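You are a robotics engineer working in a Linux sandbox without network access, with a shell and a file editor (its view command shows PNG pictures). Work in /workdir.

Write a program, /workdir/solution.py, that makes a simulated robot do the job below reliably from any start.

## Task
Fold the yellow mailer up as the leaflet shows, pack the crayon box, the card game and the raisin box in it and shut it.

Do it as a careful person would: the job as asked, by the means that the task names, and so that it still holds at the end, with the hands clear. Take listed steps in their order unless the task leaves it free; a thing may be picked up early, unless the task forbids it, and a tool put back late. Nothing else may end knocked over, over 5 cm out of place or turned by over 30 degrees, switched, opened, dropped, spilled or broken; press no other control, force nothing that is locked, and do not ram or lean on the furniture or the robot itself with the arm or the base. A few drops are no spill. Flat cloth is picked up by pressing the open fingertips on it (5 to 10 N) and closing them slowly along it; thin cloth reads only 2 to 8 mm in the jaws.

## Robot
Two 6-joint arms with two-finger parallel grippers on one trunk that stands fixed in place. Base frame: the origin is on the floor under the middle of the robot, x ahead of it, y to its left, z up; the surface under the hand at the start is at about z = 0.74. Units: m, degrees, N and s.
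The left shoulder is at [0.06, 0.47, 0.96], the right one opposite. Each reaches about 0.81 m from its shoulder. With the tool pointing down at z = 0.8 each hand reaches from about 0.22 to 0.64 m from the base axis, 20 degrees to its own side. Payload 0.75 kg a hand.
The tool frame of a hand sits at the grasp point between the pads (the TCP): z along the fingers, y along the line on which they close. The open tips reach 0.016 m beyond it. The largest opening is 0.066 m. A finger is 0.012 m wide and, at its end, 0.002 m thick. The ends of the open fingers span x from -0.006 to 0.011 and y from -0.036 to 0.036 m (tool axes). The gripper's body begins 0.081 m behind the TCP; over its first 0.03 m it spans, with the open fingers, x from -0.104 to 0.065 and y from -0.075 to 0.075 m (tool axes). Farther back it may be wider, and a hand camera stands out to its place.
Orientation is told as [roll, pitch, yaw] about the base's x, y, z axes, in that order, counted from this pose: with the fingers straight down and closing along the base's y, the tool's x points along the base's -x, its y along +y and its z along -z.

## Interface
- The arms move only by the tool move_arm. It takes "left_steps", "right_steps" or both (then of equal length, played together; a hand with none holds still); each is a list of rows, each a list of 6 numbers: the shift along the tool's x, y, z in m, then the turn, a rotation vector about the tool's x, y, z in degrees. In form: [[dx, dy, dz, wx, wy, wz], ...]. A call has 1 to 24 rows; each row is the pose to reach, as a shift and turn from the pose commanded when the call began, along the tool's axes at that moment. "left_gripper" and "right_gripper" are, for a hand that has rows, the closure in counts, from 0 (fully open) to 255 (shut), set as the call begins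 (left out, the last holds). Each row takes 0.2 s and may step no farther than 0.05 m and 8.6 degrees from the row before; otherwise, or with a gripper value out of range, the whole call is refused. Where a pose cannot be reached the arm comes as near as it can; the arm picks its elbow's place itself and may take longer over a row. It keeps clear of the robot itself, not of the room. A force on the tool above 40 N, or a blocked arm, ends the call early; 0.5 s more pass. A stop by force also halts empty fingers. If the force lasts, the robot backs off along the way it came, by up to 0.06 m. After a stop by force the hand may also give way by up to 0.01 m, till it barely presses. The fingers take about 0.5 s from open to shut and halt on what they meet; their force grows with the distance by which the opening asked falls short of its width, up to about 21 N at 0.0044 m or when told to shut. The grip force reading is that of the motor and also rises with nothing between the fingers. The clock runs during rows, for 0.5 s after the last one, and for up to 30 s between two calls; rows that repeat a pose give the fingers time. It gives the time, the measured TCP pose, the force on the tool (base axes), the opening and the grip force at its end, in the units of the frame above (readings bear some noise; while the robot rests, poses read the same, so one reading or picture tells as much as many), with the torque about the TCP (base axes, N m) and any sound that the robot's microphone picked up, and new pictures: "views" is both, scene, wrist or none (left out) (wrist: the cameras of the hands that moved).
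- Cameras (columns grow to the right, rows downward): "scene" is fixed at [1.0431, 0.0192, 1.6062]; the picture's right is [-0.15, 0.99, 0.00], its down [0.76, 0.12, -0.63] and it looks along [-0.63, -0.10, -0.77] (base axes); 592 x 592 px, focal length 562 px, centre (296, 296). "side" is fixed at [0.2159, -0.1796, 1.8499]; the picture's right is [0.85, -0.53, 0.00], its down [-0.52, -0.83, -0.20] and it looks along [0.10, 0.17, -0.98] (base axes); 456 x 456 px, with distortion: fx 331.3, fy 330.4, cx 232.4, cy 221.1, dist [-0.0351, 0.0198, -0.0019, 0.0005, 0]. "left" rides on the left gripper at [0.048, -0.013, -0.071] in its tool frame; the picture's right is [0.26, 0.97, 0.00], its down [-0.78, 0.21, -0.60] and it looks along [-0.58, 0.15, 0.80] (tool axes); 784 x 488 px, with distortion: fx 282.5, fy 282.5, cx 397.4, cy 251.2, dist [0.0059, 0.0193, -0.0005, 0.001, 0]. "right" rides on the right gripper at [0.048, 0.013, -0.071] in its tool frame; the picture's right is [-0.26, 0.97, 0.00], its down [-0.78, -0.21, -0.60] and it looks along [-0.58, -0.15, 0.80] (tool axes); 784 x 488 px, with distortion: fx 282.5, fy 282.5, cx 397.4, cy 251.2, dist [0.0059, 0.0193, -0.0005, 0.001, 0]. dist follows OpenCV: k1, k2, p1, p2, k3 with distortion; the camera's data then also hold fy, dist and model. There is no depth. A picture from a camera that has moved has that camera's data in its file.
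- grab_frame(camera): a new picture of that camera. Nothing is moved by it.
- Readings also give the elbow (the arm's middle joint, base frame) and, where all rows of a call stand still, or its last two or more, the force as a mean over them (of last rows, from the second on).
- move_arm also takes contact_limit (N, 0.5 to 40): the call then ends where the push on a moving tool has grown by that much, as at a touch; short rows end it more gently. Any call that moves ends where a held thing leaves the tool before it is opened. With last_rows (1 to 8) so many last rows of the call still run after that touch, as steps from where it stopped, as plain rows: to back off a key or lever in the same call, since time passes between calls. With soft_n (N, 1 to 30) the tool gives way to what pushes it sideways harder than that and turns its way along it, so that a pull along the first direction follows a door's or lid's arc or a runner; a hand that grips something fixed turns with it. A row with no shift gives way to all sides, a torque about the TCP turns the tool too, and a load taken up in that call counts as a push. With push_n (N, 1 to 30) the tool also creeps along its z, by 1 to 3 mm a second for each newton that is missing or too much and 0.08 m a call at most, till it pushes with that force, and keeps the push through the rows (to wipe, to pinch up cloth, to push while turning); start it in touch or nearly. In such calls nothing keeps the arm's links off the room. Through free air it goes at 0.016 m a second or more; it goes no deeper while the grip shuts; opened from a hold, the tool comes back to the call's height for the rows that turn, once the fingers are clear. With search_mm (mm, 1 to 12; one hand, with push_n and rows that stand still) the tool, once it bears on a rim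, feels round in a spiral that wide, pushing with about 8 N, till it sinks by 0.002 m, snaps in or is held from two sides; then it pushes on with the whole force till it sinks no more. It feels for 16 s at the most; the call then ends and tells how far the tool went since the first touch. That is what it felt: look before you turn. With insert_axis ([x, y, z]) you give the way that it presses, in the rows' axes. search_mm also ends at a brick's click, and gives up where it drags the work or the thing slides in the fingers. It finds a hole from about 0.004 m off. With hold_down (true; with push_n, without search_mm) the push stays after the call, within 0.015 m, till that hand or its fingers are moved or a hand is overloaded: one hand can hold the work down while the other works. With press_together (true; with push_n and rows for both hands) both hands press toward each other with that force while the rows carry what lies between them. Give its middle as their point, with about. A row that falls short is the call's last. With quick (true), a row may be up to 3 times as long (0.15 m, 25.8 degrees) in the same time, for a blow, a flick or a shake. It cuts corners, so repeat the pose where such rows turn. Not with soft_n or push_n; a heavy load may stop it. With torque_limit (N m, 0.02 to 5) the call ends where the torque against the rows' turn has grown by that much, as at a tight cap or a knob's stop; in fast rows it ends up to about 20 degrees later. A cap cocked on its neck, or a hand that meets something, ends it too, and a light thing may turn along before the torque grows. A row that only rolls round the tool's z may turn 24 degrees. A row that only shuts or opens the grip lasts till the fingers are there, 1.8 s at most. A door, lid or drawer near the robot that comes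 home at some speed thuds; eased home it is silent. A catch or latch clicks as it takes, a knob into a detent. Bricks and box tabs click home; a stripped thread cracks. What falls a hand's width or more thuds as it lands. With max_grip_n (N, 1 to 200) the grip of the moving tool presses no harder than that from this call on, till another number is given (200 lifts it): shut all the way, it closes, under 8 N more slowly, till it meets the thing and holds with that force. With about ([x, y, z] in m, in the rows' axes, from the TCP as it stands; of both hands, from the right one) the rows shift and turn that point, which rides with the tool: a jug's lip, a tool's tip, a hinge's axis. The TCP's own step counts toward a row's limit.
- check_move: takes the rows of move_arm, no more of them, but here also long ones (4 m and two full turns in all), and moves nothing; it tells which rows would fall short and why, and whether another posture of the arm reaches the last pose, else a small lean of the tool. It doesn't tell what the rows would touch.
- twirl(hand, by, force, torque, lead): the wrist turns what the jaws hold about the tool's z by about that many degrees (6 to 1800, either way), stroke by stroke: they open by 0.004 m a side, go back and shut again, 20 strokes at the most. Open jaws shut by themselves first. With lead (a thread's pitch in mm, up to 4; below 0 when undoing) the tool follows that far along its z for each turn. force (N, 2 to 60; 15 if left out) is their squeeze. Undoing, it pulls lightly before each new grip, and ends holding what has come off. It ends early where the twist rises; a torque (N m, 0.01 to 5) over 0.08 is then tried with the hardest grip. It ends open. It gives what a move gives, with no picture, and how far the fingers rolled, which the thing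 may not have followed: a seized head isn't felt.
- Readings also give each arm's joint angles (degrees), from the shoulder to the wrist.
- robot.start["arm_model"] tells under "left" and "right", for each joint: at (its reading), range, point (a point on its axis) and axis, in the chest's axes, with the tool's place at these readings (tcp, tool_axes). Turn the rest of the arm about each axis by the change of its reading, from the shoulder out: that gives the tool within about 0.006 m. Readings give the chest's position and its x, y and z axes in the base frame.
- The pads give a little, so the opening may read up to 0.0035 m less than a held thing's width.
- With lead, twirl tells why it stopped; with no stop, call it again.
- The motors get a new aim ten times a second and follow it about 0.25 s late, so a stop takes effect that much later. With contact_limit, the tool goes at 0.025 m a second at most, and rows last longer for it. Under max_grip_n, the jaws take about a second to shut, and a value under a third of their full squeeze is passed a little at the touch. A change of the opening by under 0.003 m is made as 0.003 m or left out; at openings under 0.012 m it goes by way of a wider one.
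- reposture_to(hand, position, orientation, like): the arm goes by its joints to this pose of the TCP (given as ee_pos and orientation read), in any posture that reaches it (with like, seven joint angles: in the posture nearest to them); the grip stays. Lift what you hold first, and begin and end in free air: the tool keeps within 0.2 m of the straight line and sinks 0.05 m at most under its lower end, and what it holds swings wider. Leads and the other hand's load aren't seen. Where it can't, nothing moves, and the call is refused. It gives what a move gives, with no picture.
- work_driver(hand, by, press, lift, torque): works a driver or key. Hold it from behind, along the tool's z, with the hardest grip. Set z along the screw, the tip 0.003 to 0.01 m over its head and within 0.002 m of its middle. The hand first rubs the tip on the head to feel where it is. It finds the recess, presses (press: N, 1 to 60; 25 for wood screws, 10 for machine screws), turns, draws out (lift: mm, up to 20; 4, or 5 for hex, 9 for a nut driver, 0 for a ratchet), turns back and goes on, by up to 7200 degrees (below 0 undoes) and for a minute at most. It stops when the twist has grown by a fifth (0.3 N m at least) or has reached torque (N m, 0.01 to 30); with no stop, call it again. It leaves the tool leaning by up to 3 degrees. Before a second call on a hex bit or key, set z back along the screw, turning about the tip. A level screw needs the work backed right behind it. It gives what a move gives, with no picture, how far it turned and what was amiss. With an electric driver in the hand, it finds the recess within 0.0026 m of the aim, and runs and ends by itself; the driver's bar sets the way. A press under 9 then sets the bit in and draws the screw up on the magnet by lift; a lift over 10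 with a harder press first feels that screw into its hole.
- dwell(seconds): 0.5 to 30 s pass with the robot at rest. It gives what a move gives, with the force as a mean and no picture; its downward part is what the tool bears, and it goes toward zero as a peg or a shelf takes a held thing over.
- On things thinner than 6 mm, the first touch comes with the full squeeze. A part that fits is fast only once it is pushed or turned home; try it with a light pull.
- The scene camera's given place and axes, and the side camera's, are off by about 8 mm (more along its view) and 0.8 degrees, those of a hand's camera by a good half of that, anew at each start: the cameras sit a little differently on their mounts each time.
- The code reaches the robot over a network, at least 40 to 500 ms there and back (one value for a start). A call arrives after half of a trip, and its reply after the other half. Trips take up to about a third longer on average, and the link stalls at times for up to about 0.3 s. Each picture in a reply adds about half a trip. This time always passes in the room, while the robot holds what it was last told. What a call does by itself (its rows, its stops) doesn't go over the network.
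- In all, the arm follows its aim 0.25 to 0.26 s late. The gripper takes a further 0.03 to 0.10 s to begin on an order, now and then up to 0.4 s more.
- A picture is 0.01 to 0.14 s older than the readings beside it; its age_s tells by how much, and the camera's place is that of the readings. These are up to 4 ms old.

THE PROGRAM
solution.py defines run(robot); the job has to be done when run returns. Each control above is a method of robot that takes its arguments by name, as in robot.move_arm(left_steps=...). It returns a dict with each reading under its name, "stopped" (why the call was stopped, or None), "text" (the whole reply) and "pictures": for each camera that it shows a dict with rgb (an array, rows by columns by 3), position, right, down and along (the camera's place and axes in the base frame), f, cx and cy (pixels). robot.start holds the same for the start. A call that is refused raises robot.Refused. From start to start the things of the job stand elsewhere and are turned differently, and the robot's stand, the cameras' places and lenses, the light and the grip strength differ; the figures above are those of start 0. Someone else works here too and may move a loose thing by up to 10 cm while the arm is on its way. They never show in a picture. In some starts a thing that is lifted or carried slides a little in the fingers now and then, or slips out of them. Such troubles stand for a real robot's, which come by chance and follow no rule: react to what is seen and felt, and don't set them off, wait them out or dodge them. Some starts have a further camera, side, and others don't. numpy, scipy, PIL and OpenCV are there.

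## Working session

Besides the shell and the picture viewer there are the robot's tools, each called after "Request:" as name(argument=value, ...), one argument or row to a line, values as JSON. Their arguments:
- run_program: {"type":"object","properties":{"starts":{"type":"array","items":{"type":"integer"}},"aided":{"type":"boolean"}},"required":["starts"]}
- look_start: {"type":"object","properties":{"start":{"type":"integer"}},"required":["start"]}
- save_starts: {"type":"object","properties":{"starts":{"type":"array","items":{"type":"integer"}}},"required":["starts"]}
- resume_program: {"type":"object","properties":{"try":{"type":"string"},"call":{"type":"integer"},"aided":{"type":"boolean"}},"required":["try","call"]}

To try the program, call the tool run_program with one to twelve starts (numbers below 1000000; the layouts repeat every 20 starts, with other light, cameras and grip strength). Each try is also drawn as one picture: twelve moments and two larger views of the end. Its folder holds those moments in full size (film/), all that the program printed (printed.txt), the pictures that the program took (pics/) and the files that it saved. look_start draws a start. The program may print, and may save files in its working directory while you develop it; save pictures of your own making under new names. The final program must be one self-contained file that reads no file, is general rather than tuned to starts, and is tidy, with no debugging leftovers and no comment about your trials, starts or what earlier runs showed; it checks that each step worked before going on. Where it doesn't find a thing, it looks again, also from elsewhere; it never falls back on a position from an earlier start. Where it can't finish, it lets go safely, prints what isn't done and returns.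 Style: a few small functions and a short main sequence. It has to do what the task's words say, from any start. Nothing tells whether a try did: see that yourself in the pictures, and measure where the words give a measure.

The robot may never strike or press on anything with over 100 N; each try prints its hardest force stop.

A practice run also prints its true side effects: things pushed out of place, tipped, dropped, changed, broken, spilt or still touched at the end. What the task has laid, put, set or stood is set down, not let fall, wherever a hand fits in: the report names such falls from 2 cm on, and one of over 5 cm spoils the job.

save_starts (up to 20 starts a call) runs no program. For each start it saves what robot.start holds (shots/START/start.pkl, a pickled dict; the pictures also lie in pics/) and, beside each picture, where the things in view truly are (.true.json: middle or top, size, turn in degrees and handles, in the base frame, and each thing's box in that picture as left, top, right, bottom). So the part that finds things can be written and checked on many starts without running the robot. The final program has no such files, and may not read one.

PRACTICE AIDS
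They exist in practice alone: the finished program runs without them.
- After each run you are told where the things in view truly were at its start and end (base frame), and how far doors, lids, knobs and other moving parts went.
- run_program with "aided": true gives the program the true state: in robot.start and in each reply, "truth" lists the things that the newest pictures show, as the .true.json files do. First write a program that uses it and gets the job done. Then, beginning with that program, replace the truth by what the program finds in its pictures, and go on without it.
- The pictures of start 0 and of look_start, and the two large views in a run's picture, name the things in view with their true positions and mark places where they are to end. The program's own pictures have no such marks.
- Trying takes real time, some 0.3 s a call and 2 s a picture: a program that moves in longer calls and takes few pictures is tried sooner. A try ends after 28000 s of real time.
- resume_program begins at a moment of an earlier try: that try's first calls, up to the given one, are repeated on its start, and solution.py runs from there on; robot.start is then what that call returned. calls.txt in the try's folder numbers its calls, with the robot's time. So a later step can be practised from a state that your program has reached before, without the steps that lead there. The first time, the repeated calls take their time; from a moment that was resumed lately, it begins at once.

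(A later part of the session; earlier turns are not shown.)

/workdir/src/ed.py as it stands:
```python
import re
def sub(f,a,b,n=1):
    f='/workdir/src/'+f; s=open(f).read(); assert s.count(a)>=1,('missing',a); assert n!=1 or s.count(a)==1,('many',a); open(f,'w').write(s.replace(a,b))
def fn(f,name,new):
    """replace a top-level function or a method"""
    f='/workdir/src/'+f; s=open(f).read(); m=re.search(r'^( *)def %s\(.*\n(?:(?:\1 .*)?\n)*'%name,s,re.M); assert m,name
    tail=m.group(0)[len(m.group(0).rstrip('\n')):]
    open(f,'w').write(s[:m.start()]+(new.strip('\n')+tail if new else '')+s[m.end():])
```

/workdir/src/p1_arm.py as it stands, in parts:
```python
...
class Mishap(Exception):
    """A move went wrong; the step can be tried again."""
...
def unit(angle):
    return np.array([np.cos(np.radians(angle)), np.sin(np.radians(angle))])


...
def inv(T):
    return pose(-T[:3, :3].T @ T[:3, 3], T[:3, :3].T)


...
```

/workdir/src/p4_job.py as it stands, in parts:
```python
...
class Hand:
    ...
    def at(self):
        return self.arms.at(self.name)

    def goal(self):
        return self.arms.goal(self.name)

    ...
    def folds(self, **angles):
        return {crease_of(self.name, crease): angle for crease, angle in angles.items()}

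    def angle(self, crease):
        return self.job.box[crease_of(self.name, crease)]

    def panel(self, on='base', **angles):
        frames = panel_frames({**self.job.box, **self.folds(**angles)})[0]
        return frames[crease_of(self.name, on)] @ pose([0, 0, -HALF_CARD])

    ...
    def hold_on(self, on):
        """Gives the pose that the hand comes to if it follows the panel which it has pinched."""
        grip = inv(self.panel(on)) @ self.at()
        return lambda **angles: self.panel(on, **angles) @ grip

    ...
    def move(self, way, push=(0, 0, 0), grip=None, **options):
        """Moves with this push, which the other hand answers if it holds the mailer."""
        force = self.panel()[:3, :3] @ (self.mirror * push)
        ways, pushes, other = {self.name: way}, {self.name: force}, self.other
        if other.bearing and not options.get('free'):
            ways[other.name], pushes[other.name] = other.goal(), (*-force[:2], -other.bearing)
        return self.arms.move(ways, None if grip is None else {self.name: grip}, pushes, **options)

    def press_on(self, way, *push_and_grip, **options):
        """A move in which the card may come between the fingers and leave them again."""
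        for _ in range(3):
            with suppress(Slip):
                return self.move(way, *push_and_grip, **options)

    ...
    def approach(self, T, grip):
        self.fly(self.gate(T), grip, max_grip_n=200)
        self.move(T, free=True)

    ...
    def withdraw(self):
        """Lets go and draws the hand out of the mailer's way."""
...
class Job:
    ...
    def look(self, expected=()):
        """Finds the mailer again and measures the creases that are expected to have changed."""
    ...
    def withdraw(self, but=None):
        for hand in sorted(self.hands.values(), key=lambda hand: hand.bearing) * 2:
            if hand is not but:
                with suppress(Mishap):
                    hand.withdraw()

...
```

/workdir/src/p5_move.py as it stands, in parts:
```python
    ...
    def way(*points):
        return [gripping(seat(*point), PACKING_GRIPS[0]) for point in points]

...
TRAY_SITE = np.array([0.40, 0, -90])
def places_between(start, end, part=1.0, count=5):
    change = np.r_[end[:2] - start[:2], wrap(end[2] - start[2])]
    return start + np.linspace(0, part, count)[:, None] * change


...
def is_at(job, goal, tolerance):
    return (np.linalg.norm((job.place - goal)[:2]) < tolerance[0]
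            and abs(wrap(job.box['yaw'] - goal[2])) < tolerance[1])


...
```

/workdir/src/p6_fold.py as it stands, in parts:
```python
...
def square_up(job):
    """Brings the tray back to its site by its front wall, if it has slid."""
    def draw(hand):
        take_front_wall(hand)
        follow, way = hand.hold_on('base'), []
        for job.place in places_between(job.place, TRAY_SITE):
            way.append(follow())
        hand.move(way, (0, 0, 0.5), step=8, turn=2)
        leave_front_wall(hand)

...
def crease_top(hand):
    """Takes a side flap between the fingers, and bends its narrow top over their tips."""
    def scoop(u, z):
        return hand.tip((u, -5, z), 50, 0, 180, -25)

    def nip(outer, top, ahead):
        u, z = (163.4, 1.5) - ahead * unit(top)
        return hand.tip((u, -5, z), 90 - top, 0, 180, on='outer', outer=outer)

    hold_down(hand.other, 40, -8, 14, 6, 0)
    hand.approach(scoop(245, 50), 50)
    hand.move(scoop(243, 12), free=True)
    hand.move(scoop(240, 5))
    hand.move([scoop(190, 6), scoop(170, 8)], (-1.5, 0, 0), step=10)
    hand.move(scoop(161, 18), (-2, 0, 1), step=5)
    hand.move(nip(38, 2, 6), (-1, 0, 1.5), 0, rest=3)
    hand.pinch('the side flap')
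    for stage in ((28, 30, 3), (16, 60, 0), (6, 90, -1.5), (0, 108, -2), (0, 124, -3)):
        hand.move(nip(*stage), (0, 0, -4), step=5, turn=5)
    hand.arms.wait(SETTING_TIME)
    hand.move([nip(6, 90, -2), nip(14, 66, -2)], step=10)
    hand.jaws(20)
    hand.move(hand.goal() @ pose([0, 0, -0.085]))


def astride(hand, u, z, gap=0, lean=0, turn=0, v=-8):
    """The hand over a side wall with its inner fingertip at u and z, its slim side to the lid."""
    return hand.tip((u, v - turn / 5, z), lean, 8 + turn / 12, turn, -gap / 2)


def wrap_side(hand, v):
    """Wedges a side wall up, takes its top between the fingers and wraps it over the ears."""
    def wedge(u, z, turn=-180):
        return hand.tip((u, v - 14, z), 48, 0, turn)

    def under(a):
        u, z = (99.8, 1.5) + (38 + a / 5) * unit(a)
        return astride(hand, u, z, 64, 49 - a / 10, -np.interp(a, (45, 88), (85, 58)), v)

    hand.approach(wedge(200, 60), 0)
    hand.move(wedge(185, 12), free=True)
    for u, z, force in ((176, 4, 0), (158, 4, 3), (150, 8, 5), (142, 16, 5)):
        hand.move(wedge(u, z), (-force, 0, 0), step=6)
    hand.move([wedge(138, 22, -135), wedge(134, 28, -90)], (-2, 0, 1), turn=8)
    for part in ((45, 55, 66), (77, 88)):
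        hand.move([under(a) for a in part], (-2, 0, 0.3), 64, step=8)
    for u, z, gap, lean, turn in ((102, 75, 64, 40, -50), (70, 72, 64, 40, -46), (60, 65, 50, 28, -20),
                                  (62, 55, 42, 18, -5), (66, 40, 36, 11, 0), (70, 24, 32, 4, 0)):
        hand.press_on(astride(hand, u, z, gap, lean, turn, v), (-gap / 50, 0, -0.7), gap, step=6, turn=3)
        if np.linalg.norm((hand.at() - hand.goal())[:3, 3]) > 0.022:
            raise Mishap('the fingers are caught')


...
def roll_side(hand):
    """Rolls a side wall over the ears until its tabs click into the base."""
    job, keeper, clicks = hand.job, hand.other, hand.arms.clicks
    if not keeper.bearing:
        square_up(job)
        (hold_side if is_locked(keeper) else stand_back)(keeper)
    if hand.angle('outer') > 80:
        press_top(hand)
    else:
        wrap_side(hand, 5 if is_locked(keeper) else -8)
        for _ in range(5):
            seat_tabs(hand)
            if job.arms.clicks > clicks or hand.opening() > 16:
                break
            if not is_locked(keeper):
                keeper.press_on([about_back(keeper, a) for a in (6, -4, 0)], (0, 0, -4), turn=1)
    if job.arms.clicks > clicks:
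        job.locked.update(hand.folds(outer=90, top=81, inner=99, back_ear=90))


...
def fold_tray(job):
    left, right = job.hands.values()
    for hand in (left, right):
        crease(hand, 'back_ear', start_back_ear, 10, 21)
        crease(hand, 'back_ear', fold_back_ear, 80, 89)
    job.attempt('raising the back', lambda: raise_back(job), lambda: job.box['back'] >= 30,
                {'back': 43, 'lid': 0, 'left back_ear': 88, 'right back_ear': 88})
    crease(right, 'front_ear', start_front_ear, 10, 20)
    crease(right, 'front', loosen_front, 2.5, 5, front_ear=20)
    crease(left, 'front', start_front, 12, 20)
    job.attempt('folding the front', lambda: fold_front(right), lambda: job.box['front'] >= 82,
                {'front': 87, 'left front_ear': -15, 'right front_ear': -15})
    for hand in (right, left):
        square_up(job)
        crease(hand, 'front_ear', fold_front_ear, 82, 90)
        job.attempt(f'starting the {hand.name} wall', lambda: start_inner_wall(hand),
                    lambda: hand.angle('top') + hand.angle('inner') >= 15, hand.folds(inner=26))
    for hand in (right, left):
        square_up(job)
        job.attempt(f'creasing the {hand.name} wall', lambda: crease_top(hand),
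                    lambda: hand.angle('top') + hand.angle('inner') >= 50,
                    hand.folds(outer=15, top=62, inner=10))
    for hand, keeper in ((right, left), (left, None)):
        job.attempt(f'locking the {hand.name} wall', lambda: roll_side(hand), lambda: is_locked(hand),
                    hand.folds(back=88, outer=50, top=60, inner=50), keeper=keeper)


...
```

```bash
cd /workdir/src && cat > t.py <<'EOF'
from ed import *
fn('p6_fold.py','wrap_side','''
def wrap_side(hand, v):
    """Scoops a side wall up, takes its top between the fingers and wraps it over the ears."""
    def under(a):
        u, z = (99.8, 1.5) + 55 * unit(a)
        return astride(hand, u, z, 64, 49 - a / 10, -np.interp(a, (30, 88), (90, 58)), v)

    start = max(hand.angle('outer') - 16, 4)
    hand.approach(astride(hand, 205, 60, 64, 44, -90, v), 64)
    hand.move(astride(hand, 178, 3 + 55 * unit(start)[1], 64, 48, -90, v), step=15)
    for part in np.array_split(np.linspace(start, 88, 9), 3):
        hand.move([under(a) for a in part], (-2, 0, 0.3), step=8)
    for u, z, gap, lean, turn in ((102, 75, 64, 40, -50), (70, 72, 64, 40, -46), (60, 65, 50, 28, -20),
                                  (62, 55, 42, 18, -5), (66, 40, 36, 11, 0), (70, 24, 32, 4, 0)):
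        hand.press_on(astride(hand, u, z, gap, lean, turn, v), (-gap / 50, 0, -0.7), gap, step=6, turn=3)
        if np.linalg.norm((hand.at() - hand.goal())[:3, 3]) > 0.022:
            raise Mishap('the fingers are caught')
''')
sub('p6_fold.py',"hand.move([nip(6, 90, -2), nip(14, 66, -2)], step=10)","hand.move([nip(8, 90, -2), nip(22, 66, -2)], step=10)")
sub('p6_fold.py',"hand.folds(outer=15, top=62, inner=10)","hand.folds(outer=19, top=62, inner=10)")
sub('p6_fold.py','''        follow, way = hand.hold_on('base'), []
        for job.place in places_between(job.place, TRAY_SITE):
            way.append(follow())
        hand.move(way, (0, 0, 0.5), step=8, turn=2)
''','''        grip, way = inv(hand.panel()) @ hand.goal(), []
        for job.place in places_between(job.place, TRAY_SITE):
            way.append(hand.panel() @ grip)
        hand.move(way, (0, 0, 1), step=8, turn=2)
        hand.move(way[-1], (0, 0, -1.5))
''')
sub('p6_fold.py','''    if not keeper.bearing:
        square_up(job)
''','''    if keeper.bearing and not is_at(job, TRAY_SITE, (0.05, 12)):
        keeper.withdraw()
        job.look({'back': 50})
    if not keeper.bearing:
        square_up(job)
''')
EOF
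python t.py && grep -n "hold_on" p?_*.py && python mock.py 2>&1 | grep -E 'creasing|locking|squar|!!' ; ./tr 083_9 476 560 150
```

```text
p4_job.py:58:    def hold_on(self, on):
p6_fold.py:222:    follow = hand.hold_on('back')
creasing the right wall | crease_top<_attempt: r.cam~RFE=2 hands=19
creasing the left wall | crease_top<_attempt: l.cam~LFE=2 hands=19
locking the right wall | press_on<wrap_side<roll_side: r.cam~RI=7 | withdraw<_attempt: r.tip~RI=0 r.tip~RT=7
locking the left wall | press_on<wrap_side<roll_side: l.rail~LW=2 l.cam~LW=5 | withdraw<_attempt: l.tip~LI=0 l.tip~LT=7 r.tip~RFE=1 r.tip~RT=1
476 look front=82(81) back=42(42) LO=12(12) LT=64(61) LI=8(12) @384,-0,-89.6 (388,1,-89)
476 locking the right wall t=1299
479 take_back_ear:3 l[0,1,2]
480 pinch:1 l[0,0,1]w1.7 | LBE=88 @388,0,-89 
481 stand_back:5 l[1,0,0] | back=58 LBE=87 @390,0,-87 
482 stand_back:5 l[2,-1,-1] | back=72 LBE=86 @391,1,-87 
483 stand_back:5 l[1,0,-1] | back=85 LBE=87 @391,1,-86 
486 look front=82(81) back=85(85) @387,-1,-86.8 (391,1,-86)
487 approach:1 r[0,1,-3]w63.8 | @391,1,-87 
489 wrap_side:7 l[1,0,-1] r[0,2,2] | @391,1,-87,t1 
490 wrap_side:9 l[4,3,-2] r[0,3,4] | back=87 LBE=90 RO=32 RT=58 @394,7,-88 
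491 wrap_side:9 l[4,3,-2] r[-5,2,6] | LBE=91 RO=62 @391,8,-89 
492 wrap_side:9 l[4,2,-3] r[-6,0,5] | LBE=92 RBE=89 RO=88 @389,8,-91 
493 press_on:4 l[4,2,-3] r[-4,-3,1]w63.8 | LBE=91 RO=70 RT=61 RI=9 @388,8,-91 
494 press_on:4 l[4,2,-3] r[-3,-1,1]w64.1 | RO=82 RT=79 RI=12 
495 press_on:4 l[5,0,-3] r[-3,-1,2]w50.1 | RFE=95 RO=83 RT=83 RI=15 @387,8,-91 
496 press_on:4 l[4,0,-4] r[-6,2,8]w42.3 | RFE=104 RO=88 RT=79 RI=22 
497 press_on:4 l[4,0,-4] r[-10,2,11]w36.7 | RFE=103 RBE=91 RO=90 RT=54 RI=69 
498 press_on:4 l[4,0,-4] r[-7,-2,4]w32.2 | RFE=89 RO=89 RT=88 RI=67 @387,9,-91 
499 press_on:4 l[4,0,-4] r[-7,-2,5]w32.5 | front=84 RBE=90 RT=89 RI=76 @387,8,-91 
500 press_on:4 l[1,-4,-4] r[-2,0,1]w8.4 | front=82 LFE=92 LBE=89 RFE=90 RO=90 RT=69 RI=111 @386,2,-89,t1 
501 press_on:4 l[1,-4,-4] r[-2,0,1]w9.0 | LBE=88 RT=70 RI=110 
502 press_on:4 l[1,-5,-4] r[-1,0,2] | front=83 RT=78 RI=103 @386,2,-89 
503 press_on:4 l[1,1,0] | front=86 LBE=87 RT=80 RI=100 @385,2,-89 click, click
504 withdraw:9 l[1,1,0] r[1,-1,0]w24.4 | LBE=88 RI=99 
505 withdraw:10 l[1,0,0] r[1,1,1] | back=88 LFE=93 
506 withdraw:9 l[1,-1,-1]w17.6 | front=89 LO=11 @382,1,-88 
510 look front=86(89) back=88(88) LFE=85(93) RO=90(90) RT=81(80) RI=99(99) @379,-1,-87.9 (382,1,-88)
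510 squaring the tray t=1364
513 take_front_wall:5 r[-2,-4,3]
514 take_front_wall:6 r[-1,1,1]
515 pinch:1 r[-1,1,1]w2.2 | @383,1,-88 
516 draw:5 r[0,2,3] | @407,2,-90 
517 leave_front_wall:2 r[0,2,1]w30.2 | @407,2,-91 
518 leave_front_wall:3 r[-2,3,1]
522 look front=88(89) back=88(88) @403,-0,-90.8 (407,2,-91)
522 locking the left wall t=1385
525 hold_side:2 r[1,1,4]
526 hold_side:3 r[1,1,3]w8.4 | LFE=92 RT=81 @406,0,-90 
527 bear:1 r[0,0,0] | @407,-1,-91 
530 wrap_side:7 l[-2,1,1] r[1,0,0]
531 wrap_side:9 l[4,6,6] r[1,0,0] | LO=34 LT=55 @408,-2,-91 
532 wrap_side:9 l[-4,4,6] r[1,0,0] | LO=65 LT=61 @408,-2,-92 
533 wrap_side:9 l[-4,0,6] r[1,0,0] | LBE=90 LO=90 
534 press_on:4 l[-3,-4,0]w64.4 r[1,0,0] | LO=72 LT=62 LI=14 
535 press_on:4 l[-2,-1,0]w64.4 r[1,0,0] | LO=87 LT=71 LI=18 
536 press_on:4 l[-3,-2,0]w49.8 r[1,0,0] | LO=90 LT=76 LI=19 
537 press_on:4 l[-2,-1,1]w42.0 r[2,1,0] | LBE=91 LO=86 LT=90 LI=22 RT=82 @409,-2,-92 
538 press_on:4 l[-5,-2,2]w36.4 r[2,1,0] | LO=89 LT=98 LI=33 @410,-3,-92 
539 press_on:4 l[-5,-1,3]w30.5 r[2,1,0] | LFE=90 LBE=90 LI=52 
540 press_on:4 l[-5,-3,4]w30.8 r[2,0,0] | LI=63 @409,-3,-92 
541 press_on:4 l[-2,-5,-3]w8.1 r[1,-3,0] | front=88 LO=90 LT=74 LI=107 RI=98 @406,-1,-92,t1 
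542 press_on:4 l[-2,-5,-1]w9.0 r[1,-3,0] | LI=106 
543 press_on:4 l[-1,-5,1] r[1,-4,-1] | LT=80 LI=100 @406,-2,-93 click, click
544 withdraw:9 l[3,-3,1]w24.1 r[1,-4,-1] | front=89 LI=99 
545 withdraw:10 l[1,1,1] r[1,-4,-1] | back=89 
546 withdraw:9 r[2,-2,-4]w24.1 | RI=97 
550 look front=88(89) back=89(89) LO=90(90) LT=81(80) LI=99(99) @402,-3,-92.8 (406,-2,-93)
550 packing the crayon box t=1437
551 pick_up:10 l[1,-1,-1]w65.8
552 pick_up:10 l[-1,2,0]w65.8
553 pick_up:15 l[1,1,0]
554 pick_up:16 l[0,0,-1]w49.8 | cray[246, 414, 749],-144.0 
555 pick_up:17 l[1,3,3] | cray[250, 415, 792],-144.0,t1 
556 deliver:2 l[179,-98,-10] | cray[276, 407, 748],-171.0 
556 STOP deliver:2 stopped in row 10 (left hand): the held thing left the tool; the commanded pose is now the measured one []
556 MISHAP the crayon box is not in the fingers ['pack', 'carry', 'check_hold']
558 renew_command:4 l[2,0,6]
```

```bash
cd /workdir/src && cat p5_move.py
```

```text
# ---------------------------------------------------------------- moving cartons

HAND_CORNERS = np.array([(x, s * y, z) for xs, y, z in (
    ((-6, 11), 36, 16), ((-18, 18), 45, -14), ((-27, 27), 57, -55), ((-35, 35), 75, -81),
    ((-35, 35), 75, -111), ((-104, -70), 23, -81), ((-104,), 23, -125), ((65,), 25, -64),
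    ((-35, 35), 35, -235)) for x in xs for s in (-1, 0, 1)]) / 1e3
PACKING_GRIPS = [(0, 17, 0), (180, 17, 0)]
OTHER_GRIPS = [(flip, tilt, lean) for lean in (0, 12, -12) for tilt in (5, 17, 30, 42)
               for flip in (0, 180)]


def gripping(place, grip):
    """The hand's pose round a carton, its jaws on the long sides."""
    flip, tilt, lean = grip
    R = rot('z', flip - 90) @ rot('y', lean) @ rot('x', tilt) @ ACROSS
    return place @ pose([0, 0, 0.007 + 0.0004 * abs(lean)], R) @ pose([-0.0025, 0, -0.016])


def heights_around(job, name):
    """How high all but this carton stands over each cell of the table."""
    heights = np.cumsum(job.leaflet, 0) * CELL * 1.2
    heights[CELLS[..., 0] < 0.175] = 0.095
    for panel, T in panel_frames(job.box)[0].items():
        corners = apply(T, CORNERS[panel])
        outline = np.column_stack(cell_of(corners)[::-1])
        heights = np.maximum(heights, cv2.fillPoly(0 * heights, [outline], corners[:, 2].max() - TABLE))
    for other, place in job.cartons.items():
        heights = np.maximum(heights, 0.018 * carton_cells(other, place) * (other != name))
    return job.floor + grown(heights, 0.01)


def usable_grips(hand, place, grips, heights):
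    """Those of the grips for which the arm has reach and the hand has room at this place."""
    def usable(T):
        corners = apply(T, HAND_CORNERS)
        postures = [ik(hand.name, raised(T, dz)) for dz in (-0.015, 0.08)]
        return ((corners[:, 2] > heights[cell_of(corners)]).all()
                and all(within_limits(q, 8) and q[4] > 18 for q in postures))

    return [grip for grip in grips if usable(gripping(place, grip))]


def locate(job, name):
    """Finds a carton on the table, looking from further posts if need be."""
    place = find_carton(job.views, name, job.floor)
    for post in SEARCH:
        if place is None:
            place = find_carton(job.views_from(post) + job.fixed_views(), name, job.floor)
    if place is None:
        raise Failure(f'the {name} is nowhere to be seen')
    job.cartons[name] = place
    return job.hands['left' if place[1, 3] > 0 else 'right']


def check_hold(hand, name):
    if abs(hand.opening() + 1 - CARTONS[name].size[1] * 1e3) > 3.5:
        raise Slip(f'the {name} is not in the fingers')


def pick_up(hand, name, grips):
    """Closes in on a carton by sight and lifts it; gives the grip that was used."""
    job = hand.job
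    for height in (0.08, 0.03, 0):
        place = job.cartons[name]
        grips = usable_grips(hand, place, grips, heights_around(job, name))[:1]
        if not grips:
            raise Mishap(f'there is no room to grip the {name}')
        T = gripping(place, grips[0])
        if height:
            reply = hand.fly(raised(T, height), 66, views='wrist')
            seen = find_carton(job.views_in(reply), name, job.floor)
            if seen is None or np.linalg.norm((seen - place)[:3, 3]) > height / 2:
                raise Mishap(f'the {name} is not where it was')
            job.cartons[name] = seen @ pose([0, 0, 0], rot('z', 180 * (seen[:, 0] @ place[:, 0] < 0)))
    hand.move([raised(T, 0.02), T], step=12)
    hand.jaws(0, rest=5, max_grip_n=8)
    hand.move(raised(T, 0.04), step=20)
    check_hold(hand, name)
    return grips[0]


def set_down(hand, name, T):
    check_hold(hand, name)
    hand.move([raised(T, 0.012), raised(T, -0.002)], step=12)
    hand.jaws(CARTONS[name].size[1] * 1e3 + 7, rest=3)
    hand.move(raised(T, 0.035), step=20)


def carry(hand, name, grips, deliver):
    """Picks a carton up and delivers it; if that is cut short, the carton is laid back."""
    grip = pick_up(hand, name, grips)
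    try:
        deliver(grip)
    except Mishap:
        check_hold(hand, name)
        T = gripping(hand.job.cartons[name], grip)
        hand.withdraw()
        hand.fly(raised(T, 0.04))
        set_down(hand, name, T)
        raise


def park(hand, name, keep_off):
    """Lays a carton down at the side, off these cells."""
    job = hand.job
    heights = heights_around(job, name)
    taken = grown((heights > job.floor + 0.001) | keep_off | work_cells(job), 0.02) > 0
    places = [pose([x, SIDE[hand.name] * y, job.floor], rot('z', yaw))
              for x in np.arange(0.27, 0.53, 0.025) for y in np.arange(0.28, 0.44, 0.025)
              for yaw in range(0, 360, 45)]
    places.sort(key=lambda place: np.abs((place - job.cartons[name]) * [0.03, 0, 0, 1]).sum())

    def deliver(grip):
        for place in places:
            if (not taken[carton_cells(name, place)].any() and usable_grips(hand, place, [grip], heights)
                    and usable_grips(hand, place, PACKING_GRIPS, grown(heights, 0.015))):
                hand.fly(raised(gripping(place, grip), 0.04))
                set_down(hand, name, gripping(place, grip))
                job.cartons[name] = place
                return
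        raise Mishap(f'there is no free place for the {name}')

    carry(hand, name, PACKING_GRIPS + OTHER_GRIPS, deliver)


def clear_away(job, cells):
    """Parks the cartons that lie on these cells."""
    for name in CARTONS:
        def is_clear():
            seen = find_carton(job.views, name, job.floor)
            if seen is not None:
                job.cartons[name] = seen
            return not cells[carton_cells(name, job.cartons[name])].any()

        job.attempt(f'clearing the {name} away', lambda: park(locate(job, name), name, cells), is_clear, tries=5)


def look_inside(hand):
    hand.approach(hand.tip((190, -20, 105), 0, 17), 66)
    reply = hand.move(hand.tip((10, -5, 105), 0, 17), free=True, views='wrist')
    hand.withdraw()
    return hand.job.views_in(reply)


def is_inside(job, place):
    return (np.abs(axes_of(place[:3, 3], *job.place)) < (0.075, 0.04)).all()


def is_packed(job, name):
    place = find_carton(job.views, name, job.floor)
    if place is not None and not is_inside(job, place):
        return False
    tops = [(u, 0, 0.003 + 0.018 * level + CARTONS[name].size[2])
            for u in (-0.033, 0.033) for level in range(len(job.packed) + 1)]
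    for hand in job.hands.values():
        view, = look_inside(hand)
        score, place = max((fit_label(view, name, top) for top in apply(hand.panel(), tops)),
                           key=lambda fit: fit[0])
        if score > (0.6 if is_inside(job, job.cartons[name]) else 0.88):
            job.packed[name] = place
            return True
    return False


def pack(job, name):
    """Lays a carton into the tray, on the side where the pile is lower."""
    hand = locate(job, name)
    if not usable_grips(hand, job.cartons[name], PACKING_GRIPS, heights_around(job, name)):
        park(hand, name, work_cells(job))

    def seat(u, v, z):
        return hand.panel() @ pose(hand.mirror * (u, v, z) / 1e3, rot('z', 90))

    def pile(u):
        cells = carton_cells(name, seat(u, 4, 0))
        return 3 + 18 * sum(cells[carton_cells(*packed)].any() for packed in job.packed.items())

    def way(*points):
        return [gripping(seat(*point), PACKING_GRIPS[0]) for point in points]

    def deliver(_):
        u = min((33, -33), key=pile)
        hand.fly(way((215, -20, 45)))
        hand.move(way((170, -20, 85), (u, -15, 85), (u, 2, 75)), free=True)
        set_down(hand, name, *way((u, 4, pile(u))))
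        job.cartons[name] = seat(u, 4, pile(u))
        hand.move(way((u, -5, 85), (190, -20, 110)))

    carry(hand, name, PACKING_GRIPS, deliver)


# ---------------------------------------------------------------- laying the blank out

TRAY_SITE = np.array([0.40, 0, -90])


def places_between(start, end, part=1.0, count=5):
    change = np.r_[end[:2] - start[:2], wrap(end[2] - start[2])]
    return start + np.linspace(0, part, count)[:, None] * change


def swept_cells(start, end):
    return grown(np.any([blank_cells(*place) for place in places_between(start, end, 1, 15)], 0), 0.015) > 0


def work_cells(job):
    """The cells that the mailer and the hands need during the folding."""
    u, v = axes_of(CELLS, *job.site)
    return (np.abs(u) < 0.265) & (v < 0.32)


def choose_site(job):
    """The place nearest to the middle at which the blank can be turned clear of the leaflet."""
    leaflet = CELLS[grown(job.leaflet, 0.005) > 0]

    def cost(site):
        turning = places_between(np.r_[site[:2], job.box['yaw']], site)[4 - 4 * must_swivel(job, site):]
        overlap = max((panel_at((leaflet - [x, y, 0]) @ rot('z', yaw)) >= 0).sum() for x, y, yaw in turning)
        return overlap + (((site - job.site) / [0.015, 0.04, 6])**2).sum()

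    sites = job.site - np.outer(range(6), [0.005, 0, 0])
    return min(sites, key=cost)


def must_swivel(job, goal):
    return abs(wrap(goal[2] - job.box['yaw'])) > 30


def drag_tracks(job, goal):
    """For each hand, the track of the spot of the blank by which it is best dragged toward goal."""
    inside = cv2.erode((COVER.T >= 0).astype('u1'), np.ones((35, 35)))[::15, ::15]
    spots = np.array([(u * 15 - 300, v * 15 - 300, 3) for u, v in np.argwhere(inside)]) / 1e3
    turn = abs(wrap(goal[2] - job.box['yaw']))
    for part in np.array([1, 0.75, 0.5, 0.3]) * min(1, 55 / max(turn, 1)):
        way = places_between(job.place, goal, part)
        tracks = np.array([apply(pose([x, y, job.floor], rot('z', yaw)), spots) for x, y, yaw in way])
        x, y, cost = tracks[..., 0], tracks[..., 1], {}
        for hand in HANDS:
            far = np.linalg.norm((tracks - shoulder(hand))[..., :2], axis=-1)
            cost[hand] = ((x - 0.33)**2 + (y - 0.15 * SIDE[hand])**2
                          + ((far > 0.58) | (x < 0.255) | (x > 0.48))).max(0)
        total = cost['left'][:, None] + cost['right'] + ((y[:, :, None] - y[:, None]).min(0) < 0.17)
        if total.min() < 1:
            return way[-1], dict(zip(HANDS, tracks.swapaxes(0, 1)[list(np.unravel_index(total.argmin(), total.shape))]))
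    raise Mishap('the blank is out of reach')


def drag(job, goal):
    """Drags the blank toward goal with a fingertip of each hand."""
    def pressing(hand, point):
        x, y, _ = point - shoulder(hand)
        return pose(point, aim(np.degrees(np.arctan2(y, x)), 15, -90 * SIDE[hand])) @ pose(-FINGERTIP)

    end, tracks = drag_tracks(job, goal)
    ways = {hand: [pressing(hand, point) for point in track] for hand, track in tracks.items()}
    pulls = {hand: track[-1] - track[0] for hand, track in tracks.items()}
    job.arms.fly({hand: raised(way[0], 0.025) for hand, way in ways.items()},
                 grip=dict.fromkeys(HANDS, 0), max_grip_n=200)
    job.arms.move({hand: raised(way[0], -0.006) for hand, way in ways.items()}, step=12)
    felt = {hand: (job.arms.at(hand) - way[0])[2, 3] for hand, way in ways.items()}
    job.arms.move({hand: [raised(T, felt[hand]) for T in way] for hand, way in ways.items()}, step=5,
                  push={hand: 2 * pull / (np.linalg.norm(pull) + 0.005) + [0, 0, -8]
                        for hand, pull in pulls.items()})
    job.arms.move({hand: [job.arms.at(hand), raised(job.arms.at(hand), 0.03)] for hand in HANDS}, step=15)
    job.place = end


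def is_at(job, goal, tolerance):
    return (np.linalg.norm((job.place - goal)[:2]) < tolerance[0]
            and abs(wrap(job.box['yaw'] - goal[2])) < tolerance[1])


def slide(job, goal, tolerance=(0.01, 3)):
    job.attempt('sliding the blank', lambda: drag(job, goal), lambda: is_at(job, goal, tolerance),
                tries=20)


def lay_out(job):
    """Brings the blank to lie square in front of the robot, with the cartons out of the way."""
    job.survey()
    for name in CARTONS:
        locate(job, name)
    job.site = choose_site(job)
    if must_swivel(job, job.site):
        middle = np.r_[job.site[:2], job.box['yaw']]
        clear_away(job, swept_cells(job.place, middle))
        slide(job, middle, (0.04, 20))
    clear_away(job, swept_cells(job.place, job.site))
    slide(job, job.site)
    job.survey()
    clear_away(job, work_cells(job))
```

```bash
cd /workdir/src && ./mk dbg
```

```text
(no output)
```

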